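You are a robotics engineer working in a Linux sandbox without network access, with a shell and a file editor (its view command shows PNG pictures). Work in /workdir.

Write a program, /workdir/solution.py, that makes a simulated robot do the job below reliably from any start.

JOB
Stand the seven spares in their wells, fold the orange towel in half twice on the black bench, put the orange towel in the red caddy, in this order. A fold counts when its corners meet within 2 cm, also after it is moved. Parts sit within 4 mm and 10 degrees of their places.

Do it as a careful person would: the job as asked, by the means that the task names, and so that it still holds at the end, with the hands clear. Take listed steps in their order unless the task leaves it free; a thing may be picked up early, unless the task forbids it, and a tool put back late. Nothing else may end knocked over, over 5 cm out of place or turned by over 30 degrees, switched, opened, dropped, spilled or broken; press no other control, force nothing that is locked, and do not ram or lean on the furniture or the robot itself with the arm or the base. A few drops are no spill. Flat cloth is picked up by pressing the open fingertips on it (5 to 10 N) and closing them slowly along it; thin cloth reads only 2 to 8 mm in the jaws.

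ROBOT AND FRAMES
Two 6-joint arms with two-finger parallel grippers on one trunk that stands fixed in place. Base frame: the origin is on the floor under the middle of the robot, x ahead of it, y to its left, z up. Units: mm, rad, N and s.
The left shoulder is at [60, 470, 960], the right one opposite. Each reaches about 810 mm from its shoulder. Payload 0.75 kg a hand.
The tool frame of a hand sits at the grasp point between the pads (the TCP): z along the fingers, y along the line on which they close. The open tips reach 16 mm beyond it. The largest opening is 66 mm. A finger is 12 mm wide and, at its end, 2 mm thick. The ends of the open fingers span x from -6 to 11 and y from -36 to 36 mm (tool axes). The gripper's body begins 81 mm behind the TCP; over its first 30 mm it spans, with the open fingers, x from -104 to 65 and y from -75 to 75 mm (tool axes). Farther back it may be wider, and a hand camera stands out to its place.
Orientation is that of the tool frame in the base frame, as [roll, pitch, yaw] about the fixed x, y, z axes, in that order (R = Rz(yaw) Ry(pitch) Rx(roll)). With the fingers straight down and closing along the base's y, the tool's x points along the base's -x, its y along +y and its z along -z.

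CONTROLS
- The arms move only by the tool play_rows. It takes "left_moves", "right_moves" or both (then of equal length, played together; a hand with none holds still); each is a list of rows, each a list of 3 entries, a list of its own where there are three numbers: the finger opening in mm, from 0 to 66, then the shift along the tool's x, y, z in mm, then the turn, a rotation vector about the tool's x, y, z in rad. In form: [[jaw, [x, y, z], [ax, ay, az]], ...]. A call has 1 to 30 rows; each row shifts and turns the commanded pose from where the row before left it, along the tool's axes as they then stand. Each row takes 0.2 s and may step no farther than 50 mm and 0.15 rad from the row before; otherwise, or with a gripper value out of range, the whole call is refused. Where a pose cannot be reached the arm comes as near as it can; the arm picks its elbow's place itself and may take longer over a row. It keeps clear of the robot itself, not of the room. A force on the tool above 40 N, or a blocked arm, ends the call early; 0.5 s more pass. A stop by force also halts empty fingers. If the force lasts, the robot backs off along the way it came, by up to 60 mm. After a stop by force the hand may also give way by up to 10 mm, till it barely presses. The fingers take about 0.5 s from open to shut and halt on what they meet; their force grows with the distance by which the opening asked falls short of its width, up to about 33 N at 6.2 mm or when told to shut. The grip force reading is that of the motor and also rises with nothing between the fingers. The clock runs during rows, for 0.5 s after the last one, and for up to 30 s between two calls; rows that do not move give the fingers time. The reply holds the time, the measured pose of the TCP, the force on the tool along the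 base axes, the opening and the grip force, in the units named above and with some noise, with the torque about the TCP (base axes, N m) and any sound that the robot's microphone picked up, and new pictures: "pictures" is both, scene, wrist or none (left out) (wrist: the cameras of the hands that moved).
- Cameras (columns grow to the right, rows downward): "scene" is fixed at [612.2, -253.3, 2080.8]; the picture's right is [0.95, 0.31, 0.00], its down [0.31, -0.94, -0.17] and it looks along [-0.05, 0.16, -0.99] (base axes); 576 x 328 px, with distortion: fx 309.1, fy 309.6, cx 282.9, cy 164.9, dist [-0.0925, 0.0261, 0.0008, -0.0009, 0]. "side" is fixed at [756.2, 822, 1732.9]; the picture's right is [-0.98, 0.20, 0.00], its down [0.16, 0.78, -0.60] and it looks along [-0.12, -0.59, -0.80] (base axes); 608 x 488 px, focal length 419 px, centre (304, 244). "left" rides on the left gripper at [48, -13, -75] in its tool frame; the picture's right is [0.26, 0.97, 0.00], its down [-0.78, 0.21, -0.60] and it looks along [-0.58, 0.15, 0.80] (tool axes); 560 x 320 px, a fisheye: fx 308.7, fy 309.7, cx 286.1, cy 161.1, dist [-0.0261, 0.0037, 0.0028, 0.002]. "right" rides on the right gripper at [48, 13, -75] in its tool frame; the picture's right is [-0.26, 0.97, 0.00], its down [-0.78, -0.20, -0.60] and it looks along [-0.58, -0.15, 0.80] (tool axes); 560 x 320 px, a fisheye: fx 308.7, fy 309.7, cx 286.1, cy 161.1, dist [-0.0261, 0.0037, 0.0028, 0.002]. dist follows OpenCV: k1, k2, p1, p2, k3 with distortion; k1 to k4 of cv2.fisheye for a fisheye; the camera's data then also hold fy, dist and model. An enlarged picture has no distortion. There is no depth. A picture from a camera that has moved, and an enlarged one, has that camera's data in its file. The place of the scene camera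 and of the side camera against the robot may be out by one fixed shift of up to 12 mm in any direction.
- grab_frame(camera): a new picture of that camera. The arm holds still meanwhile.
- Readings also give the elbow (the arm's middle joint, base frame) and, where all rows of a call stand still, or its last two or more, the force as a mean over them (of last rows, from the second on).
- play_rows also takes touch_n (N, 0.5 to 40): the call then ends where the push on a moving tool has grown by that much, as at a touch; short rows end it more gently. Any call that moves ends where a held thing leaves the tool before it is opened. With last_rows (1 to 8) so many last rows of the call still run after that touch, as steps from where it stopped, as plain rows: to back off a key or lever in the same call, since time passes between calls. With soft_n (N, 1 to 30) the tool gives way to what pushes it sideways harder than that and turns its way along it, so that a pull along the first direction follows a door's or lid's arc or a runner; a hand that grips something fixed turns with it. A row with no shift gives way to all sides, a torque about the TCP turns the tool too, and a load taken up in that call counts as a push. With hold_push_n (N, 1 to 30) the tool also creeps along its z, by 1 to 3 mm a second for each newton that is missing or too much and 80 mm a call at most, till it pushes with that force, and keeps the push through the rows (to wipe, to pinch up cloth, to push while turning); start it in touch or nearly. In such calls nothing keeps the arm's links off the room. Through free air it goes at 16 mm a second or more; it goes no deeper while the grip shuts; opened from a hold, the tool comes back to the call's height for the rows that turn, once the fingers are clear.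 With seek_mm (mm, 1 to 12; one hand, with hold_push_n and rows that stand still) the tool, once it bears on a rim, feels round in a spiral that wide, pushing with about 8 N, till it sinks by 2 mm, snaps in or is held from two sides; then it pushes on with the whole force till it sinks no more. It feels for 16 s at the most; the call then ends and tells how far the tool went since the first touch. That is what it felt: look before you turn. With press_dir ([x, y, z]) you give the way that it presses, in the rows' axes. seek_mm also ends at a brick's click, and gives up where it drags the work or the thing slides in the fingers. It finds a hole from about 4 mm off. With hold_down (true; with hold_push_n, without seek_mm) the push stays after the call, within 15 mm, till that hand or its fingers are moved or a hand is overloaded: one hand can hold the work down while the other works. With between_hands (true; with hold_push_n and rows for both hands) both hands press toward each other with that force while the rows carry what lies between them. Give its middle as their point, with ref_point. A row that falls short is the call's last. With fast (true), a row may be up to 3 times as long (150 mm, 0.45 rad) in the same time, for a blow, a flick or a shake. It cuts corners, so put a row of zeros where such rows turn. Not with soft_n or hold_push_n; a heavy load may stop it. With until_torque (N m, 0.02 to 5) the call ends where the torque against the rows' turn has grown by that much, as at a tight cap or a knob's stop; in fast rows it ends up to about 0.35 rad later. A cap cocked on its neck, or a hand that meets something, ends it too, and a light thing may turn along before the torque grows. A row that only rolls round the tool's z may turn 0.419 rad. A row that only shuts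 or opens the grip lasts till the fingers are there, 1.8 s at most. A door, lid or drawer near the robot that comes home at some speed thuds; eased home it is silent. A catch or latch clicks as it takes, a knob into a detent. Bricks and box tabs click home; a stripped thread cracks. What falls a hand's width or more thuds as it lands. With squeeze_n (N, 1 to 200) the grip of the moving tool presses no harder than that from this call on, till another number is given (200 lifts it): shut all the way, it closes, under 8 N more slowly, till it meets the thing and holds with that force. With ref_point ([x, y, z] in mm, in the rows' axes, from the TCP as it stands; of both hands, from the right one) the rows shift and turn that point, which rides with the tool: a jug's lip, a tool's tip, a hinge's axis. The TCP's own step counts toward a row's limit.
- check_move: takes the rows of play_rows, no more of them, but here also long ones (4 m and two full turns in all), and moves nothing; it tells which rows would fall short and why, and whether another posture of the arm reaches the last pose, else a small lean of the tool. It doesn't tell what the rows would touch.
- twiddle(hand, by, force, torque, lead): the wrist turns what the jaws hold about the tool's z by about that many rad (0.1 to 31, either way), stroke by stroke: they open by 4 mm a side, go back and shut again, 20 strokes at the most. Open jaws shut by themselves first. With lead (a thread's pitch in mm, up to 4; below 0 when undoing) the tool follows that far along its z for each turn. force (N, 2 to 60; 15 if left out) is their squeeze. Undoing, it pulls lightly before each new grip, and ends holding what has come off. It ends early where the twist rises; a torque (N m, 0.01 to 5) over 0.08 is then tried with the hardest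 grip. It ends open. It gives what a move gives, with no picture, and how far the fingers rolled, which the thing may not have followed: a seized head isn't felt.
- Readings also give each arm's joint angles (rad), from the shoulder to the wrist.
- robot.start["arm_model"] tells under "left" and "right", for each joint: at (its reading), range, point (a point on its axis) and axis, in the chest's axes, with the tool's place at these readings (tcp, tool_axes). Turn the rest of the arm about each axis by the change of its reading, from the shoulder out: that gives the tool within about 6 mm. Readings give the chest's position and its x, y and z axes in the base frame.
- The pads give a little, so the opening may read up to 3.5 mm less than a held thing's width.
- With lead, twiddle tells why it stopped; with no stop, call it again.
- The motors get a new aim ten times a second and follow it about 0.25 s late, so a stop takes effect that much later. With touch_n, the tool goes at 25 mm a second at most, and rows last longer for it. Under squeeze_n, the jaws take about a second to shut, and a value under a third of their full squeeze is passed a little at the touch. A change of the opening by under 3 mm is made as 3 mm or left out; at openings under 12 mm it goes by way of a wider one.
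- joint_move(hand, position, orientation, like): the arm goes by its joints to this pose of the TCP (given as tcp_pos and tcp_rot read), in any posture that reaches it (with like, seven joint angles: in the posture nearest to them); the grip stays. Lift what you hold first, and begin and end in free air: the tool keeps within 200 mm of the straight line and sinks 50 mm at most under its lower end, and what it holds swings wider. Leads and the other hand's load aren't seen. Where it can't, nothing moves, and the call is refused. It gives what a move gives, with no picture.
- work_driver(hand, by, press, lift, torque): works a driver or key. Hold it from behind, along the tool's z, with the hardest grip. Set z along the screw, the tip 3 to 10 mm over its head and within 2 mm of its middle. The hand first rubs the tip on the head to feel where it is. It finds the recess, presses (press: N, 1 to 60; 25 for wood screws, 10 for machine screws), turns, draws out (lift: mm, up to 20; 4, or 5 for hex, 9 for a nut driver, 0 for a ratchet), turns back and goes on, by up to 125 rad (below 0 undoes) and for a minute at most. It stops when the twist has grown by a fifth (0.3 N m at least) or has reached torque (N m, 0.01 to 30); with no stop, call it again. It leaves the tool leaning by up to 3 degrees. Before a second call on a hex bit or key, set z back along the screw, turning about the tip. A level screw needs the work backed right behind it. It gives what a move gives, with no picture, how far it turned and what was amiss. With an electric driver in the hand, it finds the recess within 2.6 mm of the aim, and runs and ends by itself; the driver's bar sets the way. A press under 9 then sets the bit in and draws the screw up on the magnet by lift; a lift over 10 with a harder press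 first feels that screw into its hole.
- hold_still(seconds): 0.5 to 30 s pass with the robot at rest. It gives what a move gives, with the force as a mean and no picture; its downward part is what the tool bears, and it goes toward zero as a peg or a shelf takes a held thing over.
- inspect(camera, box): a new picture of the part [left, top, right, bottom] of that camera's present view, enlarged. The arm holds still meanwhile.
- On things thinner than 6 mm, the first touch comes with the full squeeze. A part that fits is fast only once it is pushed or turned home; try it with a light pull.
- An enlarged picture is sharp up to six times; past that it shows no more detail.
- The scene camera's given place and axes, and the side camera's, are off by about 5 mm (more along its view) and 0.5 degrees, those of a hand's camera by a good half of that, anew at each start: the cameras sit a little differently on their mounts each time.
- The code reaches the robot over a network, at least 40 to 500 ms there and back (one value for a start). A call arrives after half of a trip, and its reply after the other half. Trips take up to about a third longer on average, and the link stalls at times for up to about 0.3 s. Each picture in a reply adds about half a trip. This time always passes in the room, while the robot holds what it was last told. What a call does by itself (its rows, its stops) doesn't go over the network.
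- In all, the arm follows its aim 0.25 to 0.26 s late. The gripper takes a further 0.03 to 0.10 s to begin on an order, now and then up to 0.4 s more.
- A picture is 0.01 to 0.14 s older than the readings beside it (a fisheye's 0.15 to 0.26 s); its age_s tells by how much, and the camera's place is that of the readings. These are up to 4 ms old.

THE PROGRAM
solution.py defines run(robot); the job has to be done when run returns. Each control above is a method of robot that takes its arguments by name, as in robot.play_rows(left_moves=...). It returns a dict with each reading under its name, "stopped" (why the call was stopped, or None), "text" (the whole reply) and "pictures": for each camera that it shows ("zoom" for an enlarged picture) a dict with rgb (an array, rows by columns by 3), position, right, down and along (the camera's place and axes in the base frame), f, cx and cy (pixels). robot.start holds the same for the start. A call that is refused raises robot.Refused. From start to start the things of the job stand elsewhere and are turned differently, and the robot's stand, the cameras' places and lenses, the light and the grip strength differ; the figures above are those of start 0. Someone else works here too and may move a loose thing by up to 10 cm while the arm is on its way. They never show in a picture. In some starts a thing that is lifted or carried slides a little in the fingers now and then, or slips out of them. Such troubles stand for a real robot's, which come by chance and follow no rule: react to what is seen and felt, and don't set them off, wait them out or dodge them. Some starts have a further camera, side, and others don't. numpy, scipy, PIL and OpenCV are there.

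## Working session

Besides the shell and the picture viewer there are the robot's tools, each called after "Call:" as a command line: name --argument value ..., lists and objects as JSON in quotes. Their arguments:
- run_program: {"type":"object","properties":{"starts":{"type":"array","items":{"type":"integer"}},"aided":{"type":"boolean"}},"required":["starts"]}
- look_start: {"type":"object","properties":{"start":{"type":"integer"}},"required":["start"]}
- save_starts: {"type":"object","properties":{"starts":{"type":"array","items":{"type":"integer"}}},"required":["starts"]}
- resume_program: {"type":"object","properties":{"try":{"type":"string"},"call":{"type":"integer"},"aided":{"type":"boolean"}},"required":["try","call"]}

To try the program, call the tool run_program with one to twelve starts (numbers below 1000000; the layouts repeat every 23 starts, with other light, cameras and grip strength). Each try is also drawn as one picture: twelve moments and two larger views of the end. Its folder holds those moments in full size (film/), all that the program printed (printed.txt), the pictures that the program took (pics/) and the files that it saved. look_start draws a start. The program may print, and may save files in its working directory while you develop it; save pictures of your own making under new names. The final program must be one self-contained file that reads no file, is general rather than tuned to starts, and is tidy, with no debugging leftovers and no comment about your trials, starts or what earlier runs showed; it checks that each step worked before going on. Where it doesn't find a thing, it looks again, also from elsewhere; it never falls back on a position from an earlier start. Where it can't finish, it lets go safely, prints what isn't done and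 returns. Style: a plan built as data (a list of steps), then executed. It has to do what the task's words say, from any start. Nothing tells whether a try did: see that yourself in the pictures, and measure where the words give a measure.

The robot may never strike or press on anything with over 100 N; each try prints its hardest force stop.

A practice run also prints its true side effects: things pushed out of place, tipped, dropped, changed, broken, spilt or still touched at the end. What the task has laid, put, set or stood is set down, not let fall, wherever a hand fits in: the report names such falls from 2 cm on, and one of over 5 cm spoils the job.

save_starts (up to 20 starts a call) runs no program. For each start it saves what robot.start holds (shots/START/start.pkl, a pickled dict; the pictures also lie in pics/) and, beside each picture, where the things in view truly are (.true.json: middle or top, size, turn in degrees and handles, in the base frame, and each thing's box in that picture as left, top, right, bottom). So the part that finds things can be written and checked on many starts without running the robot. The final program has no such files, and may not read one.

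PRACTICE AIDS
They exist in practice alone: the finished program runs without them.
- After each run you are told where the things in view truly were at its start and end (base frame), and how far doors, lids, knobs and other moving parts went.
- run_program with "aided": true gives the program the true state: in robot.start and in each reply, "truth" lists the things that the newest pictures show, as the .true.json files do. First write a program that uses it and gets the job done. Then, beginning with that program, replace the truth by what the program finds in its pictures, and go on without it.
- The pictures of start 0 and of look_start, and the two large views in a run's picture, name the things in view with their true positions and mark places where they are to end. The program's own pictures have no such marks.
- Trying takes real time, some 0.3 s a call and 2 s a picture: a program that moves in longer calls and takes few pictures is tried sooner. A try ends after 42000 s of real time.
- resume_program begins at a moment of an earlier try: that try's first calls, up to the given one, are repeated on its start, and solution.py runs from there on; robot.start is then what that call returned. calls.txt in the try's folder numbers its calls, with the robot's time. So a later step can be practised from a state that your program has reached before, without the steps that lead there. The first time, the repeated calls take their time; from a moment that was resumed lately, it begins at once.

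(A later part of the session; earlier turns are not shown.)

```bash
cd /workdir && cat src/82_stock.py src/84_hops.py
```

```text
# ---------------------------------------------------------------- taking stock

ARM_REACH = 830.0
FALLEN = ["lying", "upside down"]


def seat_of(caddy, name):
    return caddy * Pose(at_height(well_mouth(name), CADDY_FLOOR))


def on_surfaces(work, points):
    """The points dropped onto what lies under them: the bench, the towel, the caddy's floor or its rack."""
    points, local = np.array(points, float), work.caddy.inverse()(points)[..., :2]
    in_well = np.any([np.linalg.norm(local - well_mouth(name)[:2], axis=-1) < 6 for name in WELLS], axis=0)
    in_caddy = np.where((local[..., 1] > RACK_EDGE) & ~in_well, RACK_TOP, CADDY_FLOOR)
    points[..., 2] = work.bench + np.where(np.all(np.abs(local) < CADDY_HALF, axis=-1), in_caddy,
                                           CLOTH * (work.towel.depth(points) > 0))
    return points


def places_near(work, centre, radius, step=3.5):
    grid = Plan(Pose(centre), (radius, radius), step).points.reshape(-1, 3)
    return on_surfaces(work, grid[np.linalg.norm(grid - centre, axis=1) <= radius])


def places_in_reach(work, step):
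    places = places_near(work, work.top.middle, length(BENCH_SIZE) / 2 + 60, step)
    nearest = np.min([arm.radius(places) for arm in work.arms], axis=0)
    return places[(work.top.depth(places) > -35) & (nearest < ARM_REACH)]


def look_over(work, points):
    """An overhead picture of these points and of what stands on them, with the arms out of the way."""
    work.rig.park(*work.rig.arms)
    points = np.atleast_2d(points)
    return work.rig.overview(np.concatenate([points + [x, y, z] for x, y in 30 * CORNER_SIGNS for z in (0, 90)]))


def without_caddy(work, view):
    """The picture with the caddy's edges hidden, so that they aren't taken for those of a spare."""
    view, caddy = copy.copy(view), work.caddy
    view.hidden = np.array(getattr(view, "hidden", np.zeros(view.rgb.shape[:2], np.uint8)))
    points, tangents = caddy_edges(caddy.inverse()(view.pose.p))
    starts, ends = (np.round(view.pixels(caddy(points + step * tangents))).astype(int) for step in (-3, 3))
    widths = np.ceil(2.5 * view.focal[0] / np.linalg.norm(caddy(points) - view.pose.p, axis=1)).astype(int)
    for start, end, width in zip(*(column[view.holds(starts, -30)].tolist() for column in (starts, ends, widths))):
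        cv2.line(view.hidden, start, end, 1, width)
    return view


def search_spare(work, view, name, places):
    """Fits of a spare as it is expected and, unless that is plain, on these places; weighed by how likely they are."""
    shape, view, fits = SPARES[name], without_caddy(work, view), []
    if name in work.spares:
        fits.append(refit_spare(view, shape, work.spares[name], 4.0))
        fits[0].likeness *= 1.1
    for stances, odds in ((["standing"], 1.0), (FALLEN, 0.8 if name in work.verified else 0.6)):
        if not likeliest(vacant(work, name, fits), 0.55 * odds):
            for fit in spot_spare(view, shape, places, stances, 4 + len(places) // 10000):
                misses = sum(other == name and length(shape.middle(fit.pose) - place) < 20 for other, place in work.misses)
                strayed = name not in work.verified and on_surfaces(work, fit.pose.p)[2] > work.bench
                fit.likeness *= odds * 0.7 ** (misses + strayed + (work.top.depth(shape.middle(fit.pose)) < 0))
                fits.append(fit)
    return fits


def vacant(work, name, fits):
    """Those fits of a spare that don't lie where another one is."""
    taken = [SPARES[other].middle(pose) for other, pose in work.spares.items() if other != name]
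    return [fit for fit in fits if all(length((SPARES[name].middle(fit.pose) - place)[:2]) > 15 for place in taken)]


def recognise(work, view, name, places, least=LIKELY):
    """Notes where a picture shows a spare, and returns its fit or None."""
    best = likeliest(vacant(work, name, search_spare(work, view, name, places)), least)
    if best:
        work.spares[name] = nearest_twin(SPARES[name], best.pose, work.spares.get(name, best.pose))
    return best


def give_up_place(work, name, why):
    """Stops believing that a spare is where it was seen."""
    work.misses.append((name, SPARES[name].middle(work.spares.pop(name))))
    raise Mishap(why)


def likeliest(fits, least):
    return max((fit for fit in fits if fit.likeness >= least), key=lambda fit: fit.likeness, default=None)


def best_together(fits):
    """Of each spare's fits, the one that makes all spares most likely together, with no two in one place."""
    names, spots, table = list(fits), [], {}
    for row, name in enumerate(names):
        for fit in sorted(fits[name], key=lambda fit: -fit.likeness):
            spots.append(SPARES[name].middle(fit.pose)[:2])
            table.setdefault((row, next(i for i, spot in enumerate(spots) if length(spot - spots[-1]) < 24)), fit)
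    gains = np.zeros((len(names), len(spots)))
    for cell, fit in table.items():
        gains[cell] = math.sqrt(fit.likeness)
    return {names[cell[0]]: table[cell] for cell in zip(*linear_sum_assignment(-gains)) if cell in table}


def forget_unverified(work):
    work.spares = {name: pose for name, pose in work.spares.items() if name in work.verified}


def find_missing(work):
    """Searches all of the bench from overhead for the spares whose places aren't known for sure."""
    forget_unverified(work)
    view, places, fits = look_over(work, places_in_reach(work, 40.0)), places_in_reach(work, 4.0), {}
    for name in SPARES:
        if name not in work.spares:
            least = LIKELY * min(0.8 + 0.3 * sum(other == name for other, _ in work.misses), 1.8)
            fits[name] = [fit for fit in vacant(work, name, search_spare(work, view, name, places)) if fit.likeness >= least]
    for name, fit in best_together(fits).items():
        note("found", name, (fit.likeness, fit.pose))
        work.spares[name] = fit.pose


def take_stock(work):
    """Looks from overhead where the caddy and the towel are, and the spares that aren't in their wells yet."""
    check_caddy(work)
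    find_towel(work)
    work.spares.update({name: seat_of(work.caddy, name) for name in work.seated})
    expected = {name: SPARES[name].middle(pose) for name, pose in work.spares.items() if name not in work.seated}
    if expected:
        view = look_over(work, on_surfaces(work, list(expected.values())))
        for name, place in expected.items():
            if not recognise(work, view, name, places_near(work, place, 15)):
                note("stock", name, None)
                del work.spares[name]
    if len(work.spares) < len(SPARES):
        find_missing(work)


def sweep_views(work):
    """Pictures of the bench from the hands' cameras, one after another, each with the point that it looks at."""
    for arm in work.arms:
        work.rig.park(*[other for other in work.rig.arms if other is not arm])
        middle = heading(work.top.middle - arm.link.shoulder)
        for swing, radius in itertools.product(np.arange(-1.2, 1.3, 0.4), (380, 640)):
            target = at_height(arm.link.shoulder + radius * level(middle + swing), work.bench)
            pose = aimed(arm, target + 340 * UP - 130 * arm.outward(target), target)
            if work.top.depth(target) > -60 and arm.ease(pose) > 0 and in_free_air(work, arm, pose):
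                work.rig.swing(arm, pose, rest=2)
                yield work.rig.look(arm), target


def search_from_hands(work, name):
    """Looks for a spare with the hands' cameras, from several places over the bench."""
    forget_unverified(work)
    places, fits = places_in_reach(work, 4.0), []
    for view, target in sweep_views(work):
        fits += vacant(work, name, search_spare(work, view, name, places[np.linalg.norm(places - target, axis=1) < 220]))
        if likeliest(fits, 2.2 * LIKELY):
            break
    best = likeliest(fits, 1.2 * LIKELY)
    note("sweep", name, best and (best.likeness, best.pose))
    if not best:
        work.misses.clear()
        raise Mishap(f"the {name} was not found")
    work.spares[name] = best.pose
    work.verified.add(name)
    find_missing(work)


# ---------------------------------------------------------------- planning how to carry a spare

FINGER_GAP = 8.0
LEAST_EASE = -0.06  # a pose this close to the arm's limits is a last resort
STAND = np.array([130.0, 200.0, -125.0])  # the front, side and top of the robot's stand, from a shoulder
Hop = collections.namedtuple("Hop", "cost arm name grasp start goal")


def obstacles(work, but=None):
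    """Points on the caddy and on the spares."""
    rack = [(x, y, RACK_TOP) for x in np.arange(-165, 166, 7.5) for y in np.arange(RACK_EDGE, CADDY_HALF[1], 7.5)]
    corners = np.column_stack([CORNER_SIGNS * CADDY_HALF, np.full(4, CADDY_RIM)])
    rim = [line_edge(corners[i - 1], corners[i], 6)[0] for i in range(4)]
    things = [pose(SPARES[name].spots[0]) for name, pose in work.spares.items() if name != but]
    return np.concatenate([work.caddy(np.concatenate([rack, *rim]))] + things)


def clearance(work, arm, tool, boxes, points):
    """How far a hand at this pose stays from the points, the bench, the towel's wrinkles and the robot's stand."""
    corners = tool(box_corners(boxes))
    stand = np.max((corners - arm.link.shoulder) * [1, np.sign(arm.link.shoulder[1]), 1] - STAND, axis=1)
    near = np.all((points > corners.min(axis=0) - 25) & (points < corners.max(axis=0) + 25), axis=1)
    height = corners[:, 2].min() - work.bench
    if height < 30 and work.towel.depth(corners[corners[:, 2] < work.bench + height + 5]).max() > -10:
        height = max(height - 10, min(height - 5, -2))
    return min(box_gap(boxes, tool.inverse()(points[near])), stand.min(), height + 3)


def width_in(shape, grasp):
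    """How wide the spare is where the fingers pass it."""
    if not shape.round:
        return 2 * float(np.abs(grasp.R[:2, 1]) @ shape.half)
    return 2 * max(max(band[2:4]) for band in shape.bands if band[1] > grasp.p[2] - 17)


def jaw_for(shape, grasp):
    return min(OPEN, width_in(shape, grasp) + 2 * FINGER_GAP)


def awkwardness(work, arm, tool, boxes, points):
    """The cost of working at this pose; infinite where the arm can't take it or the hand doesn't fit."""
    if abs(tool.R[2, 1]) > 0.3 or tool.R[2, 2] > -0.1 or arm.ease(tool) < LEAST_EASE:
        return np.inf
    ease, spin = arm.ease(tool, arm.raised(tool, 90)), arm.polar(tool)[5]
    room = clearance(work, arm, tool, boxes, points) if ease >= LEAST_EASE and abs(spin) < 2.4 else 0
    lean = math.acos(min(-tool.R[2, 2], 1)) + 2 * abs(tool.R[2, 1])
    strain = 10 * max(0.12 - ease, 0) + (5 - 300 * ease) * (ease < 0)
    return np.inf if room < 1 else strain + 0.2 * spin ** 2 + 8 / min(room, 20) + lean * (1.5 * lean + 0.5)


def twins(shape, pose, any_turn=False):
    """The poses, turned about its own axis, in which a spare looks the same."""
    count = 24 if shape.round or any_turn else 4 if shape.half[0] == shape.half[1] else 2
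    return [pose * Pose(R=about_z(2 * math.pi * i / count)) for i in range(count)]


def grasps(shape, pose):
    """Ways to hold a spare that rests at this pose, as poses of the tool in the spare's axes, each with a cost."""
    upright = pose.R[2, 2] > 0.8
    pitches = [*range(0, 81, 10), 45, 55] if upright else range(-170, 181, 10)
    sides = [0] if shape.round else [side * 90 + skew for side in range(len(set(shape.half))) for skew in (0, -20, 20)]
    holds = [(shape.grip_height if upright else shape.height * (0.6 + 0.25 * pose.R[2, 2]), 0, 0.0)]
    holds += [(shape.height - 8, 0, 2.0), (shape.height - 8, 9, 4.0), (shape.height - 7, 12, 8.0)] if upright else [
        (holds[0][0], 8, 0.5), (holds[0][0], 12, 2.5), (shape.grip_height, 8, 0.5)]
    for (height, short, cost), pitch, side in itertools.product(holds, np.radians(pitches), np.radians(sides)):
        grasp = Pose(UP * height, hand_axes(side, level(side) * pitch)) * Pose(-UP * short)
        yield grasp, cost + 10 * abs(wrap(side, math.pi / 2))


def squared(shape, grasp):
    """The grasp once the shutting fingers have turned a carton square to them."""
    return Pose(R=about_z(0 if shape.round else -wrap(heading(grasp.R[:, 1]), math.pi / 2))) * grasp


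def plan_hop(work, name, goals, arms):
    """The easiest way for one of these arms to take a spare to one of these poses, or None."""
    shape, points, best = SPARES[name], obstacles(work, name), None
    starts = twins(shape, work.spares[name])
    for arm, (grasp, cost) in itertools.product(arms, grasps(shape, work.spares[name])):
        boxes, ends = hand_boxes(jaw_for(shape, grasp)), []
        for poses, hold in ((starts, grasp), (goals, squared(shape, grasp))):
            if cost < (best.cost if best else np.inf):
                costs = [awkwardness(work, arm, pose * hold, boxes, points) for pose in poses]
                cost += min(costs)
                ends.append(poses[int(np.argmin(costs))])
        if cost < (best.cost if best else np.inf):
            best = Hop(cost, arm, name, grasp, *ends)
    return best


def free_spot(work, name, arms, radius):
    """A flat place to put a spare down, clear of the others and about this far from each of these arms."""
    places = places_in_reach(work, 8.0)
    on_towel = work.towel.depth(places)
    radii = np.array([arm.radius(places) for arm in arms])
    cost = np.max(np.abs(radii - radius) / 70 + 10 * ramp(radii, 620, 680), axis=0)
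    cost += np.interp(work.top.depth(places), (25, 45, 80), (40, 4, 0)) + 6 * ramp(np.abs(on_towel), 42, 26)
    cost += 8 * ramp(Outline.rectangle(work.caddy, 2 * CADDY_HALF).depth(places), -90, -30)
    cost[on_towel > 0] += 5 * work.roughness(places[on_towel > 0])
    for other, pose in work.spares.items():
        cost += 6 * (other != name) * ramp(np.linalg.norm(places - SPARES[other].middle(pose), axis=1), 150, 50)
    for spot in work.bad_spots:
        cost += 2 * ramp(np.linalg.norm(places - spot, axis=1), 60, 20)
    return Pose(places[np.argmin(cost)])


def hop_aside(work, name, arm, takers, radius, any_turn=False):
    """The easiest way for an arm to stand a spare on a free spot about this far from the arms that are to take it on."""
    shape, spot = SPARES[name], free_spot(work, name, takers, radius)
    return plan_hop(work, name, twins(shape, spot, True) if shape.round or any_turn else handy_turns(work, spot), [arm])


def hop_to_turn(work, name, arm):
    """The easiest way for an arm to lay a fallen spare down anew, close by and with its top not toward the arm."""
    shape, spot = SPARES[name], free_spot(work, name, [arm], 430)
    angles = heading(arm.outward(spot.p)) + np.arange(-2, 3) + work.dice.uniform(-0.2, 0.2)
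    lying = [spot * Pose(R=about_z(angle)) * rest for angle in angles for rest in shape.stances["lying"]]
    return plan_hop(work, name, sum((twins(shape, goal) for goal in lying), []), [arm])


def next_hop(work, name, bearable):
    """The next carry on a spare's way to its well: into it, toward the arm that serves the rack, or to a handier stance."""
    upright, rack = work.spares[name].R[2, 2] > 0.8, rack_arm(work)
    direct = plan_hop(work, name, twins(SPARES[name], seat_of(work.caddy, name)), work.arms) if upright else None
    if direct and direct.cost < bearable:
        return direct
    relays = [hop_aside(work, name, arm, {arm, rack}, 470 if arm is rack else 560) for arm in work.arms]
    hop = min(filter(None, relays), key=lambda hop: hop.cost + 3 * (hop.arm is not rack), default=direct)
    arms = sorted(work.arms, key=lambda arm: arm is not rack)
    for arm in arms:
        hop = hop or hop_aside(work, name, arm, [arm], 450, any_turn=True)
    for arm in arms:
        hop = hop or (None if upright else hop_to_turn(work, name, arm))
    return hop


def handy_turns(work, spot):
    """A carton's poses on a spot with a side about square to the arm that serves the rack."""
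    bearing = heading(rack_arm(work).outward(spot.p))
    return [spot * Pose(R=about_z(bearing + quarter * math.pi / 2 + skew)) for quarter in range(4) for skew in (0, -0.2, 0.2)]


def rack_arm(work):
    return min(work.arms, key=lambda arm: arm.radius(work.caddy.p))
```

```bash
cd /workdir && cat src/86_handling.py; cat mk.sh; ls; ls dev
```

```text
# ---------------------------------------------------------------- handling the spares

OVER_ALL = 135.0  # height of the grasp point at which the fingertips pass over any spare


def nearest_twin(shape, pose, like):
    """Of the poses in which the spare looks the same, the one turned most like another."""
    if shape.round:
        local = pose.R.T @ like.R
        return pose * Pose(R=about_z(math.atan2(local[1, 0] - local[0, 1], local[0, 0] + local[1, 1])))
    return max(twins(shape, pose), key=lambda twin: np.trace(twin.R.T @ like.R))


def travel(work, arm, tool):
    """Takes the hand over everything in its way to a pose, so high that a held spare could slide without touching."""
    rig, boxes, start = work.rig, hand_boxes(arm.width), arm.goal
    rig.park(*[other for other in rig.arms if other is not arm])
    points, lowest, sweeps = obstacles(work, work.held and work.hop.name), work.bench + OVER_ALL, [(boxes, 0, 20)]
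    if work.held:
        shape, lowest = SPARES[work.hop.name], min(start.p[2], tool.p[2])
        load, slide = work.held(shape.spots[0]), shape.top(start * work.held) - start.p[2] + 16
        sweeps.append((np.array([[load.min(axis=0), load.max(axis=0)]]), slide, 6))
    for height in lowest + np.arange(0, 200, 8):
        ends = [arm.raised(end, max(height - end.p[2], 0)) for end in (start, tool)]
        poses = [arm.from_polar(polar) for polar in np.linspace(arm.polar(ends[0]), arm.polar(ends[1]), 30)]
        if all(clearance(work, arm, pose.shifted(-UP * drop), body, points) > room
               for body, drop, room in sweeps for pose in poses):
            break
    speed, sinks = 110.0 if work.held else 200.0, ends[1].p[2] > tool.p[2] + 3
    if ends[0].p[2] > start.p[2] + 3:
        rig.line(arm, ends[0], speed, rest=0)
    rig.swing(arm, ends[1] if sinks else tool, speed, rest=0 if sinks else 2)
    if sinks:
        rig.line(arm, tool, 0.7 * speed, rest=2)


def rise(work, arm):
    """Lifts a hand clear of everything on the bench."""
    if arm.pose.p[2] < work.bench + OVER_ALL - 10:
        work.rig.line(arm, arm.raised(arm.pose, work.bench + OVER_ALL - arm.pose.p[2]), 100.0)


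def viewpoint(work, arm, tool, target):
    """A pose above all spares, turned about like the tool, from which the hand's camera sees the target well."""
    boxes, points = hand_boxes(OPEN), obstacles(work)
    facing = heading(np.cross(tool.R[:, 1], UP))
    pitch = np.clip(math.asin(tool.R[:, 2] @ level(facing)), -0.4, 0.4)
    for facing, pitch in ((facing, pitch), (facing, pitch - 0.25), (heading(arm.outward(target)), 0.0),
                          (heading(arm.outward(target)), 0.55)):
        R = hand_axes(facing, level(facing) * pitch)
        camera, sight = R @ (arm.mount.p * [1, 0, 1]), R @ [-0.4, 0, 1]
        pose = Pose(target - camera + sight * (work.bench + OVER_ALL + camera[2] - target[2]) / sight[2], R)
        if arm.ease(pose) > 0 and clearance(work, arm, pose, boxes, points) > 10:
            break
    return pose


def sight_spare(work, arm, name, reach):
    """Looks with the hand's camera for a spare round the place where it is expected; returns its fit or None."""
    return recognise(work, work.rig.look(arm), name, places_near(work, SPARES[name].middle(work.spares[name]), reach))


def check_hold(work, view):
    """Finds how the spare sits in the fingers, in which it may have slid, and marks what it hides of the picture."""
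    tool, shape, whole = work.hop.arm.pose, SPARES[work.hop.name], copy.copy(view)
    whole.hidden = None

    def slid(slide, tilt, pivot=Pose(), hold=work.held):
        anchor = (tool * pivot * Pose(R=turn([0, tilt, 0])) * pivot.inverse() * hold).shifted(-UP * slide)
        freedom = carried(anchor.p - tool.p) @ in_axes(tool.R) @ np.diag([2.0, 1.5, 1.5, 0.015, 0.035, 0.03])
        return fit_spare(whole, shape, anchor, freedom)

    def odds(fit):
        turned = min(length(fit.pose.minus(tool * hold)[3:]) for hold in (work.held, work.as_taken))
        return fit.likeness + 0.02 if fit is fits[0] else fit.likeness / (1.1 + 0.6 * min(turned, 0.7))

    fits = [slid(slide, tilt) for slide in (0, 3, 6, 12, 19, 26, 33, -6, -12) for tilt in (0, -0.12, 0.12)]
    fits += [slid(slide, 0, hold=work.as_taken) for slide in (-3, 0, 3, 6, 9)]
    if not likeliest(fits, 0.38 if shape.round else 0.55):
        fits += [slid(slide, tilt) for slide in (0, 7) for tilt in np.arange(-1.5, 1.6, 0.15)]
        fits += [slid(slide, tilt, Pose(work.held.p)) for slide in (0, 7) for tilt in np.arange(-0.6, 0.65, 0.1)]
    best = max(fits, key=odds)
    note("hold", fits.index(best), best.likeness, best.share, (tool.inverse() * best.pose).minus(work.held) * [1, 1, 1, 57, 57, 57])
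    tag(what="held", name=work.hop.name, fit=(best.pose.p, best.pose.R))
    if best.likeness > LIKELY:
        work.held = tool.inverse() * best.pose
    hide_behind(view, shape, best.pose)


def sight_grasp(work):
    """Looks at the spare that is to be taken and returns the hand's pose for that."""
    _, arm, name, grasp, start, _ = work.hop
    if not sight_spare(work, arm, name, 24):
        give_up_place(work, name, f"the {name} isn't where it was seen")
    tool = work.spares[name] * grasp
    if length(tool.minus(start * grasp) * [1, 1, 1, 50, 50, 50]) > 20 or arm.ease(tool) < LEAST_EASE - 0.02:
        work.misses.append((name, SPARES[name].middle(start)))
        raise Mishap(f"the {name} lies otherwise than it seemed")
    return tool


def just_over(work, tool):
    """The pose over a grasp at which the fingertips clear the spare."""
    name = work.hop.name
    return work.hop.arm.raised(tool, SPARES[name].top(work.spares[name]) + 28 - tool.p[2])


def pick_up(work, hop):
    """Looks at the spare from close by, takes it and lifts it a little."""
    rig, arm, name, shape = work.rig, hop.arm, hop.name, SPARES[hop.name]
    work.hop, work.spares[name], arm.jaw = hop, hop.start, jaw_for(shape, hop.grasp)
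    travel(work, arm, viewpoint(work, arm, hop.start * hop.grasp, shape.middle(hop.start)))
    tool = sight_grasp(work)
    travel(work, arm, just_over(work, tool))
    if tool.R[2, 0] > -0.25:
        tool = sight_grasp(work)
    rig.follow({arm: arm.swing_to(just_over(work, tool), tool)}, 60.0)
    rig.settle({arm: tool}, 2.0, 2)
    note("at", arm.pose.minus(tool) * [1, 1, 1, 57, 57, 57])
    work.verified.add(name)
    rig.grip([arm], 0.0, squeeze_n=25 if shape.round else 14)
    note("shut", arm.width, rig.reply[arm.name + "_grasp_force"], arm.pose.minus(tool) * [1, 1, 1, 57, 57, 57])
    if not 2 < arm.width < width_in(shape, hop.grasp) + 4:
        give_up_place(work, name, f"the fingers missed the {name}")
    grasp = squared(shape, work.spares[name].inverse() * arm.pose)
    work.held, arm.least_width = grasp.inverse(), min(0.5 * arm.width, 12)
    work.held.p[1] -= work.held(UP * grasp.p[2])[1]
    work.as_taken = work.held
    rig.line(arm, arm.raised(tool, 32), 80.0, rest=2)
    check_hold(work, rig.look(arm))


def let_go(work):
    """Opens the fingers round a spare that rests, and lifts them clear of it."""
    rig, arm, name, shape = work.rig, work.hop.arm, work.hop.name, SPARES[work.hop.name]
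    work.spares[name], work.held, tool = arm.pose * work.held, None, arm.pose
    rig.grip([arm], jaw_for(shape, work.hop.grasp), 2)
    rig.line(arm, just_over(work, tool), 70.0, rest=0)
    travel(work, arm, viewpoint(work, arm, tool, shape.middle(work.spares[name])))


def misplacement(work, place):
    """How far the held spare is from this pose."""
    return (work.hop.arm.pose * work.held).minus(place)


def check_load(work, place):
    """Looks whether the spare can be put on a place as it is now held, and returns the picture."""
    arm, name, view = work.hop.arm, work.hop.name, work.rig.look(work.hop.arm)
    check_hold(work, view)
    tool = place * work.held.inverse()
    if arm.ease(tool) < LEAST_EASE - 0.02 or clearance(work, arm, tool, hand_boxes(arm.width), obstacles(work, name)) < -4:
        raise Mishap(f"the {name} slid in the fingers")
    return view


def carry_over(work, place, height):
    """Takes the held spare to this height over a place and returns a picture of it there."""
    travel(work, work.hop.arm, work.hop.arm.raised(place * work.held.inverse(), height))
    return check_load(work, place)


def steer(work, place, height, speed):
    """Moves the held spare to a height over a place."""
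    arm = work.hop.arm
    foot = (arm.goal * work.held).nudged(-misplacement(work, place)).shifted(UP * height)
    work.rig.line(arm, foot * work.held.inverse(), speed, rest=2)
    note("steer", height, misplacement(work, place) * [1, 1, 1, 57, 57, 57], arm.force)


def inch(work, aside, drop):
    """Lowers the held spare and swings its foot aside from the wrist, whose joints stick least."""
    arm, goal = work.hop.arm, work.hop.arm.goal
    wrist = Pose(goal(-UP * arm.link.hand))
    lever = goal(work.held.p) - wrist.p
    swing = np.cross(UP, aside) / lever[2]
    pose = wrist * Pose(R=turn(swing)) * wrist.inverse() * goal
    work.rig.line(arm, pose.shifted(-UP * (drop + np.cross(swing, lever)[2])), 30.0, rest=0, touching=True)


def feel_in(work, place):
    """Lowers the held spare in small steps, keeping it over a well; tells whether its foot passed the rim."""
    arm, free = work.hop.arm, work.hop.arm.force[2]
    for step in range(14):
        error = misplacement(work, place)[:3]
        note("inch", error, arm.force)
        if error[2] < WELL_DEPTH - 5:
            return True
        if arm.force[2] > free + 5:
            return False
        aligned = length(error[:2]) < 0.7 + 0.1 * step or abs(error[2] - WELL_DEPTH - 1) > 3.5
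        inch(work, -0.8 * at_height(error, 0) * (error[2] > WELL_DEPTH - 2), 2.5 * aligned)
    return False


def set_down(work, place):
    """Carries the held spare to a free place and lets it go once it bears."""
    rig, arm, name = work.rig, work.hop.arm, work.hop.name
    carry_over(work, place, 30)
    steer(work, place, 6, 50.0)
    rig.press(arm, 2.5, 7)
    note("down", misplacement(work, place) * [1, 1, 1, 57, 57, 57], arm.force)
    let_go(work)
    fit = sight_spare(work, arm, name, 70)
    if not fit or abs(math.acos(min(fit.pose.R[2, 2], 1)) - math.acos(min(place.R[2, 2], 1))) > 0.06:
        work.bad_spots.append(place.p)


def sight_well(work, view, near):
    """The held spare's pose in its well, as this picture shows the rack."""
    fit = Fit(view, caddy_edges, work.caddy, work.survey.freedom(view, work.caddy.p, work.caddy_key, loose(1, 1, 0.5)))
    tag(caddy=(fit.pose.p, fit.pose.R))
    note("well", fit.score, fit.share, fit.strain, fit.pose(well_mouth(work.hop.name)) - work.caddy(well_mouth(work.hop.name)))
    if fit.score < 0.1 + 0.04 * min(fit.strain, 2.5):
        raise Mishap("the caddy isn't where it was seen")
    return nearest_twin(SPARES[work.hop.name], seat_of(fit.pose, work.hop.name), near)


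def insert(work):
    """Carries the held spare to its well, feels it in and lets it go once it stands on the well's floor."""
    rig, arm, name = work.rig, work.hop.arm, work.hop.name
    place = sight_well(work, carry_over(work, work.hop.goal, WELL_DEPTH + 26), work.hop.goal)
    for attempt in range(12):
        steer(work, place, WELL_DEPTH + 8, 40.0)
        place = sight_well(work, check_load(work, place), place)
        upright = length(misplacement(work, place)[3:]) < 0.07 + 0.01 * attempt
        if upright and feel_in(work, place.shifted(0.7 * math.sqrt(max(attempt - 1, 0)) * level(2.4 * attempt))):
            inch(work, np.zeros(3), misplacement(work, place)[2] - 8)
            rig.press(arm, 3, 7)
            if misplacement(work, place)[2] > 3:
                check_hold(work, rig.look(arm))
            note("in", attempt, misplacement(work, place) * [1, 1, 1, 57, 57, 57], arm.force)
            if misplacement(work, place)[2] < 5 + attempt / 4:
                let_go(work)
                confirm_seat(work, rig.look(arm), name)
                return
        rig.line(arm, arm.pose.shifted(UP * (WELL_DEPTH + 18 - misplacement(work, place)[2])), 50.0)
    raise Mishap(f"the {name} didn't go into its well")


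def confirm_seat(work, view, name):
    """Notes whether a picture shows the spare upright and all the way down in its well."""
    seat = seat_of(work.caddy, name)
    for other in work.seated - {name}:
        if length(work.spares[other].p - view.pose.p) < length(seat.p - view.pose.p):
            hide_behind(view, SPARES[other], work.spares[other])
    fit, *proud = [fit_spare(view, SPARES[name].in_well(), seat.shifted(UP * height), loose(1.5, 1.5, 1.5, 0.025, 0.04), 0.25)
                   for height in (0, 14, WELL_DEPTH)]
    good = likeliest([fit, *proud], 1.1 * LIKELY) is fit and fit.strain < 4.5
    tag(what="seat", name=name, fit=(fit.pose.p, fit.pose.R))
    note("seat", name, good, fit.likeness, fit.share, fit.strain, fit.pose.minus(seat) * [1, 1, 1, 57, 57, 57])
    if good:
        work.seated.add(name)
        work.spares[name] = seat
    else:
        work.seated.discard(name)
    return good


def inspect_seat(work, name):
    """Looks from close by whether a spare stands in its well."""
    arm, target = rack_arm(work), SPARES[name].middle(seat_of(work.caddy, name))
    arm.jaw, across_row = OPEN, heading(arm.outward(target) + 2 * work.caddy.R[:, 1]) + work.dither(0.1)
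    travel(work, arm, viewpoint(work, arm, Pose(R=hand_axes(across_row)), target))
    return confirm_seat(work, work.rig.look(arm), name)


def lay_aside(work):
    """Puts the held spare down on a free spot: upright, unless it has turned too far in the fingers."""
    arm, name, shape = work.hop.arm, work.hop.name, SPARES[work.hop.name]
    spot, boxes, points = free_spot(work, name, [arm], 450), hand_boxes(jaw_for(shape, work.hop.grasp)), obstacles(work, name)
    places = [twin for rests in shape.stances.values() for rest in rests for angle in np.radians(range(0, 360, 15))
              for twin in twins(shape, spot * Pose(R=about_z(angle)) * rest)]

    def cost(place):
        tool = place * work.held.inverse()
        return min(awkwardness(work, arm, tool, boxes, points), 100 + 50 * (tool.R[2, 2] - arm.ease(tool))) - 10 * place.R[2, 2]

    set_down(work, min(places, key=cost))


def seat_spare(work, name):
    """Brings a spare to its well, by as many carries as that takes; a neighbour that is in the way goes first."""
    for carries in range(8):
        if name in work.seated:
            return
        take_stock(work)
        seat = seat_of(work.caddy, name)
        if name in work.verified and length(work.spares.get(name, seat).p - seat.p) < 30 and inspect_seat(work, name):
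            return
        if name not in work.spares:
            search_from_hands(work, name)
        apart = {other: length(pose.p - work.spares[name].p) for other, pose in work.spares.items()}
        queue = [other for other in sorted(apart, key=apart.get) if apart[other] < 150 and other not in work.seated]
        hop = next(filter(None, (next_hop(work, other, 6 + 3 * carries) for other in queue)), None)
        if not hop:
            give_up_place(work, name, f"no hand can get at the {name}")
        note("HOP", hop.name, hop.arm.name, hop.cost, hop.start, hop.goal, hop.grasp)
        pick_up(work, hop)
        if length(hop.goal.p - seat_of(work.caddy, hop.name).p) < 1:
            insert(work)
        else:
            set_down(work, hop.goal)
    raise Mishap(f"the {name} isn't in its well yet")


def check_seats(work):
    """Looks at each well, and seats a spare again that doesn't stand in it."""
    check_caddy(work)
    amiss = [name for name in SPARES if not inspect_seat(work, name)]
    for name in amiss:
        seat_spare(work, name)
    if amiss and work.attempt < 4:
        raise Mishap(f"the {' and the '.join(amiss)} had to be seated again")


def check_spares_stayed(work):
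    """Looks whether the spares still stand in their wells, and draws the arms back."""
    amiss = [name for name in SPARES if not inspect_seat(work, name)]
    work.rig.park(*work.arms)
    if amiss:
        raise Mishap(f"the {' and the '.join(amiss)} can't be seen in the well")


#!/bin/bash
cd /workdir; cat src/*.py > /tmp/all.py; python3 dev/lint.py /tmp/all.py || { echo "def run(robot): pass" > solution.py; exit 1; }
cat src/*.py dev/x_base.py dev/$1 > solution.py; echo "$2" >> solution.py; python3 -m py_compile solution.py
__pycache__
dev
f.sh
g.sh
m.sh
mk.sh
n.sh
pics
runs
shots
solution.py
src
start0
view
bench_cases.pkl
benchset.pkl
cal.pkl
cal2.pkl
cal3.pkl
counter
cv.pkl
dry.py
e.py
e70.py
e71.py
e72.py
ed.py
ev.sh
f1.pkl
fin.py
final.py
final_v1.py
final_v2.py
final_v3.py
fits.py
h1.py
h2.py
h3.py
h4.py
h5.py
h6.py
h7.py
held.pkl
heldfits.pkl
kin0.py
lib.py
lint.py
lyingset.pkl
mont.py
pp.py
pq.py
raw.py
replay.py
rp.py
sh2.py
sh3.py
show.py
sm.py
src_v3
sum.py
t.py
t1.py
t10.py
t11.py
t12.py
t13.py
t14.py
t15.py
t16.py
t2.py
t20.py
t21.py
t22.py
t23.py
t24.py
t25.py
t26.py
t27.py
t28.py
t29.py
t3.py
t30.py
t31.py
t32.py
t33.py
t34.py
t35.py
t36.py
t37.py
t38.py
t39.py
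t4.py
t40.py
t41.py
t42.py
t43.py
t5.py
t50.py
t51.py
t52.py
t53.py
t54.py
t55.py
t56.py
t57.py
t58.py
t59.py
t6.py
t60.py
t61.py
t62.py
t63.py
t64.py
t65.py
t66.py
t67.py
t68.py
t7.py
t70.py
t71.py
t72.py
t73.py
t74.py
t75.py
t76.py
t77.py
t78.py
t79.py
t7b.py
t8.py
t80.py
t81.py
t82.py
t83.py
t84.py
t85.py
t9.py
t90.py
t91.py
t92.py
t93.py
t94.py
t95.py
tw.py
tw2.py
tw3.py
tw4.py
tw5.py
tw6.py
tw7.py
x1.py
x2.py
x3.py
x4.py
x5.py
x6.py
x7.py
x8.py
x9.py
x_base.py
x_towel.py
y1.py
y2.py
y3.py
y4.py
y5.py
```

Call:
look_start --start 296

```text
clock: 0.0
left_tcp_pos: [346.2, 412.3, 1067.5]
left_tcp_rot: [3.138, -0.017, -3.142]
left_contact_force: [-0.3, -0.4, 0.2]
left_ft_torque: [-0.02, -0.02, 0.01]
left_width: 66.0
left_grasp_force: 0.1
left_joint angles: [0.199, -0.211, 0.0, 1.777, 0.0, 1.593, 0.197]
left_elbow: [56.0, 470.9, 1265.9]
right_tcp_pos: [285.3, 19.3, 952.9]
right_tcp_rot: [-3.119, -0.012, -3.135]
right_contact_force: [0.7, 0.3, 0.4]
right_ft_torque: [-0.02, -0.01, -0.01]
right_width: 66.0
right_grasp_force: 0.0
right_joint angles: [1.138, 0.728, 0.0, 0.815, 0.002, 1.625, 1.129]
right_elbow: [162.0, -247.9, 1143.9]
chest position: [-0.0, 0.0, 959.7]
chest axes: [[1.0, -0.0004, 0.0], [0.0004, 1.0, 0.0], [0.0, 0.0, 1.0]]
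pictures: runs/095_start296/pics/000_scene.png, runs/095_start296/pics/000_right.png, runs/095_start296/pics/000_left.png, runs/095_start296/pics/000_side.png
```

Call:
look_start --start 274

```text
clock: 0.0
left_tcp_pos: [284.9, -39.4, 955.8]
left_tcp_rot: [3.119, -0.01, 3.136]
left_contact_force: [-0.1, 0.4, -0.7]
left_ft_torque: [-0.01, -0.01, -0.01]
left_width: 66.0
left_grasp_force: 0.1
left_joint angles: [1.154, 0.853, 0.0, 0.572, 0.002, 1.74, 1.148]
left_elbow: [166.9, 226.9, 1112.0]
right_tcp_pos: [174.2, -809.9, 1044.6]
right_tcp_rot: [3.121, -0.009, 3.14]
right_contact_force: [0.3, 0.8, 1.1]
right_ft_torque: [-0.02, 0.02, -0.01]
right_width: 66.0
right_grasp_force: 0.0
right_joint angles: [-1.246, 0.014, 0.0, 1.607, -0.002, 1.545, -1.244]
right_elbow: [80.0, -530.0, 1259.0]
chest position: [0.0, 0.1, 960.1]
chest axes: [[1.0, 0.0, 0.0], [0.0, 1.0, 0.0], [0.0, 0.0, 1.0]]
pictures: runs/096_start274/pics/000_scene.png, runs/096_start274/pics/000_right.png, runs/096_start274/pics/000_left.png, runs/096_start274/pics/000_side.png
```

```bash
cd /workdir && cat dev/x_base.py dev/y1.py dev/y5.py dev/t22.py; cat dev/final.py | head -60
```

```text
import pickle, time, os
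LOG=[]
class Rec:
    def __init__(s,robot):
        s.r=robot; s.start=robot.start; s.last=robot.start; s.Refused=robot.Refused
        LOG.append(('start',{},s.strip(robot.start)))
    def strip(s,d):
        o=dict(d); o['pictures']={c:{k:(cv2.imencode('.png',v[...,::-1])[1] if k=='rgb' else v) for k,v in p.items()} for c,p in (d.get('pictures') or {}).items()}
        return o
    def __getattr__(s,n):
        f=getattr(s.r,n)
        def g(**k):
            t=time.time(); d=f(**k); o=s.strip(d); o['wall']=time.time()-t; LOG.append((n,k,o))
            if 'left_tcp_pos' in d: s.last=d
            return d
        return g
def save(): pickle.dump(LOG,open('log.pkl','wb'))
def tag(**k): LOG[-1][2].update(k)
def rpose(d,h): return Pose(d[h+'_tcp_pos'],Rotation.from_euler('xyz',d[h+'_tcp_rot']).as_matrix())
def xtool(yaw,tilt=0,side=0):
    return about_z(yaw)@turn([side,0,0])@turn([0,-tilt,0])@np.diag([-1.,1,-1])
def xrows(a,b,jaw,step=40,astep=0.12):
    w=turn_of(a.R.T@b.R)
    n=int(max(1,np.ceil(length(b.p-a.p)/step),np.ceil(length(w)/astep)))
    out=[];R=a.R
    for i in range(n):
        out.append([float(jaw),(R.T@(b.p-a.p)/n).tolist(),(w/n).tolist()]); R=R@turn(w/n)
    return out
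class X:
    def __init__(s,r,h): s.r=r; s.h=h; s.c=rpose(r.last,h); s.jaw=66
    def go(s,T,still=2,step=40,**k):
        rows=xrows(s.c,T,s.jaw,step)+[[s.jaw,[0,0,0],[0,0,0]]]*still
        while len(rows)>30: s.r.play_rows(**{s.h+'_moves':rows[:30]}); rows=rows[30:]
        d=s.r.play_rows(**{s.h+'_moves':rows},**k); s.c=T; tag(cmd=(s.h,T.p,T.R)); return d
    def jm(s,T):
        d=s.r.joint_move(hand=s.h,position=T.p.tolist(),orientation=Rotation.from_matrix(T.R).as_euler('xyz').tolist()); s.c=T; tag(cmd=(s.h,T.p,T.R)); return d
def xzoom(r,cam,view,P,rad):
    px=view.pixels(np.array(P,float)); h=rad*view.focal[0]/length(np.array(P)-view.pose.p)
    b=[px[0]-h,px[1]-h,px[0]+h,px[1]+h]
    b=[int(round(np.clip(v,0,m))) for v,m in zip(b,list(view.size)*2)]
    try: return r.inspect(camera=cam,box=b)
    except r.Refused as e: print('refused',b,e)
def truths(d): return {t['name']+('T' if 'top' in t else ''):t for t in d.get('truth',[])}
import warnings; warnings.filterwarnings("ignore",message="Gimbal")
def fmt(a):
    if isinstance(a,Pose): return fmt(a.p)+fmt(np.degrees(Rotation.from_matrix(a.R).as_euler('xyz')))
    if isinstance(a,(float,np.floating)): return '%.2f'%a
    if isinstance(a,np.ndarray): return np.array2string(a,precision=1,suppress_small=True,max_line_width=200).replace('\n','')
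    if isinstance(a,(list,tuple)): return '('+' '.join(fmt(x) for x in a)+')'
    return str(a)
def note(*a):
    n=sum(1 for x in LOG if x[0] not in('start','check_move'))
    NOTES.append('[%d] '%n+' '.join(fmt(x) for x in a))
NOTES=[]
def save():
    pickle.dump(LOG,open('log.pkl','wb')); open('notes.txt','w').write('\n'.join(NOTES)+'\n')
TN={'grease pot':'grease pot','descaler bottle':'small descaler bottle','thermostat carton':'yellow thermostat carton','drain valve':'drain valve','anode rod':'anode rod','sealant stick':'sealant stick','lamp carton':'blue lamp carton'}
def tspare(T,n):
    t=T[TN[n]]; return Pose(t['centre'][:2]+[t['foot_top_z'][0]],about_z(np.radians(t['yaw']+90)))
_wp=Rig.with_pose
def _wp2(self,view,arm):
    v=_wp(self,view,arm); tag(vpose=(v.pose.p,v.pose.R),arm=arm and arm.name,tool=arm and (arm.pose.p,arm.pose.R),width=arm and arm.width,bench=self.survey.bench if 'bench' in self.survey.blocks else None); return v
Rig.with_pose=_wp2
import types,io
class _P(pickle.Pickler):
    def persistent_id(s,o):
        if isinstance(o,Rec): return 'ROBOT'
        if isinstance(o,(type,types.FunctionType)) and globals().get(o.__name__) is o: return o.__name__
def ncalls(): return BASE[0]+sum(1 for x in LOG if x[0] not in('start','check_move'))
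BASE=[0]
def checkpoint(w,label=''):
    n=ncalls()
    with open(f'ck{n}.pkl','wb') as f: _P(f).dump(w)
    note('CHECKPOINT',n,label)
def restore(r,run,n):
    class U(pickle.Unpickler):
        def persistent_load(s,i): return r if i=='ROBOT' else globals()[i]
    w=U(open(f'/workdir/runs/{run}/ck{n}.pkl','rb')).load(); BASE[0]=n
    for k,v in vars(Workplace(types.SimpleNamespace(start=start_of(run)))).items(): vars(w).setdefault(k,v)
    return w
def start_of(run):
    d=dict(pickle.load(open('/workdir/shots/0/start.pkl','rb'))); return d
def note(*a): NOTES.append('[%d] '%ncalls()+' '.join(fmt(x) for x in a))
def show(w,p,rad=100):
    if globals().get('SHOW') and 'side' in w.rig.lenses: xzoom(w.rig.robot,'side',w.rig.lenses['side'],p,rad); tag(what='show')
_ft=find_towel
def find_towel(w):
    v=_ft(w); globals().get('SHOW')==2 and tag(what='show'); t=truths(LOG[-1][2]).get('orange towel')
    if t and (t['lies_open']<.94 or len(w.seated)==7):
        c=np.array(t['own_corners']); note('TRUE',(c-[0,0,w.bench]).astype(int).tolist(),t['lies_open'],'gaps',[round(length((c[i]-c[j])[:2])) for i,j in((0,1),(2,3),(1,2),(0,3),(0,2),(1,3))])
    return v
def peek(w,arm,rad=70):
    if globals().get('SHOW'):
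        show(w,arm.pose(UP*16),rad); tr(w,arm); w.rig.look(arm); tag(what='show')
def tr(w,arm=None):
    t=truths(LOG[-1][2]).get('orange towel')
    if t and arm: note('true in tool',arm.pose.inverse()(t['own_corners']).round().astype(int).tolist(),arm.width)
    elif t:
        c=np.array(t['own_corners']); note('true',(c-[0,0,w.bench]).astype(int).tolist(),t['lies_open'],'gaps',[round(length((c[i]-c[j])[:2])) for i,j in((0,1),(2,3),(1,2),(0,3),(0,2),(1,3))])
def variant(*V):
    f='/workdir/dev/counter'; i=int(open(f).read()); open(f,'w').write(str(i+1)); globals().update(V[i%len(V)]); note('VARIANT',V[i%len(V)])
def by_clock(table):
    """pick the run dir whose checkpoint matches the resumed state"""
    def f(robot):
        import glob
        for d in sorted(glob.glob('/workdir/runs/%s_*'%table[0])):
            for l in open(d+'/notes.txt').read().split('STEP ')[table[1]:table[1]+1]:
                m=re.search(r'CHECKPOINT (\d+)',l)
                if m and d.endswith('start%d'%table[2][int(open('/workdir/dev/counter').read())%len(table[2])]):
                    i=int(open('/workdir/dev/counter').read()); open('/workdir/dev/counter','w').write(str(i+1))
                    note('RESUMED',d,m[1]); return os.path.basename(d),int(m[1]),table[1]
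    return f

_ss=sight_spare
def sight_spare(work,arm,name,reach):
    pose=work.spares[name]; best=_ss(work,arm,name,reach)
    tag(what="sight", name=name, fit=best and (best.pose.p, best.pose.R))
    note("sight", name, best and (best.likeness, best.share, work.spares[name].minus(pose) * [1, 1, 1, 57, 57, 57]))
    return best
def match(*cands):
    """cands: (run dir, call, plan index); picks the one whose checkpoint has the resumed state's readings"""
    def f(robot):
        def miss(c):
            w=restore(Rec(robot),c[0],c[1]); LOG.pop(); return abs(w.rig.reply['clock']-robot.start['clock'])
        c=min(cands,key=miss); print('RESUMED',c,round(miss(c))); return c
    return f
import traceback
def run(robot):
    r=Rec(robot)
    try:
        first=0
        if globals().get("VARIANTS"): variant(*VARIANTS)
        if globals().get('RESUME'):
            run_,n,first=RESUME(robot) if callable(RESUME) else RESUME; w=restore(r,run_,n)
        else: w=Workplace(r)
        for step in PLAN[first:globals().get('UPTO',99)]:
            t=time.time(); c=time.process_time(); note('STEP',step.what)
            try: carry_out(w,step)
            except Unfinished as e: note('UNFINISHED',e); print('UNFINISHED',step.what,e); break
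            rough=w.roughness; w.roughness=None; checkpoint(w,'%.0fs'%(time.time()-t)); w.roughness=rough
    except Exception: note(traceback.format_exc()); print(traceback.format_exc()[-90:])
    finally: save()
import traceback
def run(robot):
    r=Rec(robot)
    try:
        w=restore(r,*(RESUME(robot) if callable(RESUME) else RESUME)[:2]); rig=w.rig; arms=w.arms
        for aside in ASIDES:
            smooth_towel(w,find_towel(w)); goals={}; c=np.array(truths(LOG[-1][2])['orange towel']['own_corners']); gauge=[]; W=[]
            for (arm,corners,inward),ij in zip(towel_ends(w),([3,2],[0,1])):
                e=sight_end(w,arm,corners,inward,CLOTH); gauge.append(e.mean(0)-c[ij].mean(0)); W.append(np.array([length(e[0]-e[1]),length(c[ij[0]]-c[ij[1]])]))
                goals[arm]=tips_at(e.mean(axis=0)+PINCH_FROM_END*inward+CLOTH*UP+aside*w.towel.across,inward)
            pinch(w,goals)
            for arm,(_,_,inward),ij,g,wd in zip(arms,towel_ends(w),([3,2],[0,1]),gauge,W):
                m=imbalance(w,arm,inward); tag(what='show'); c=np.array(truths(LOG[-1][2])['orange towel']['own_corners'])
                note('RESULT',aside,arm.name,wd,'jaw',arm.width,'seen',m,'true',2*(c[ij].mean(0)+g-arm.pose(TIP*UP))@w.towel.across)
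            free_hands(w)
    except Exception: note(traceback.format_exc()); print(traceback.format_exc()[-300:])
    finally: save()
from lib import *
import time,types
def fake(s):
    st,T=shot(s); w=Workplace(types.SimpleNamespace(start=st)); c=tcaddy(T); w.caddy_key=w.survey.new_landmark(c)
    w.top=Outline.rectangle(c*Pose([136,359,0]),BENCH_SIZE); w.towel=Outline.around(np.array(T['orange towel']['corners']),c.R[:,0]); w.roughness=lambda p:0
    w.arms=[a for a in w.rig.arms if w.top.depth(a.link.shoulder)>-700]
    w.spares={n:tspare(T,n) for n in SPARES}; return w,T
if __name__=='__main__':
  for s in map(int,sys.argv[1:]) if sys.argv[1:] else range(23):
    w,T=fake(s); out=''; t=time.time()
    for n in SPARES:
        out+=' | '+n[:3]
        for i in range(4):
            h=next_hop(w,n,6+3*i)
            if not h: out+=' NONE'; w.spares[n]=seat_of(w.caddy,n); break
            out+=' %s%d:%.0f'%(h.arm.name[0],round(np.degrees(np.arccos(-h.grasp.R[2,2]))),h.cost); w.spares[n]=h.goal
            if length(h.goal.p-seat_of(w.caddy,n).p)<1: break
    print(s,'%.0fs'%(time.time()-t),out)
import ast,glob,re,sys
s=''.join(open(f).read() for f in sorted(glob.glob('/workdir/src/*.py')))
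L=s.split('\n'); drop=set()
def dbg(v):
    if isinstance(v,ast.IfExp): v=v.body
    return isinstance(v,ast.Call) and getattr(v.func,'id','') in('note','tag','show','peek')
for n in ast.walk(ast.parse(s)):
    if isinstance(n,ast.Expr) and dbg(n.value): drop|=set(range(n.lineno-1,n.end_lineno))
    if isinstance(n,ast.If) and not n.orelse and all(isinstance(b,ast.Expr) and dbg(b.value) for b in n.body): drop|=set(range(n.lineno-1,n.end_lineno))
out='\n'.join(l for i,l in enumerate(L) if i not in drop).rstrip()+'\n'
assert not re.search(r'\b(note|tag|show|peek)\(',out)
open('/workdir/solution.py','w').write(out); print(len(out.split('\n')),'lines')
```

View /workdir/runs/095_start296/pics/000_scene.png

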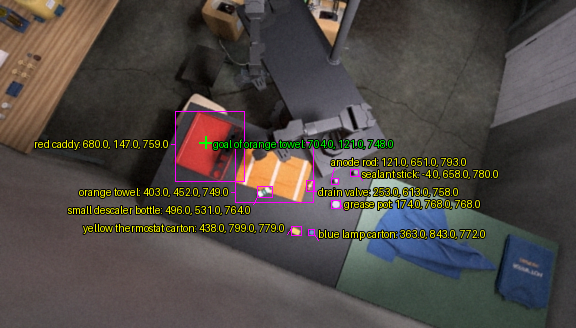

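View /workdir/runs/096_start274/pics/000_scene.png

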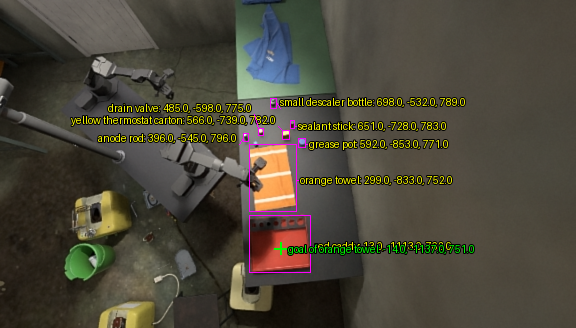

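Call:
save_starts --starts '[274,296]'

```text
shots/274: start.pkl, pics/000_scene.true.json, pics/000_right.true.json, pics/000_left.true.json, pics/000_side.true.json
shots/296: start.pkl, pics/000_scene.true.json, pics/000_right.true.json, pics/000_left.true.json, pics/000_side.true.json
```

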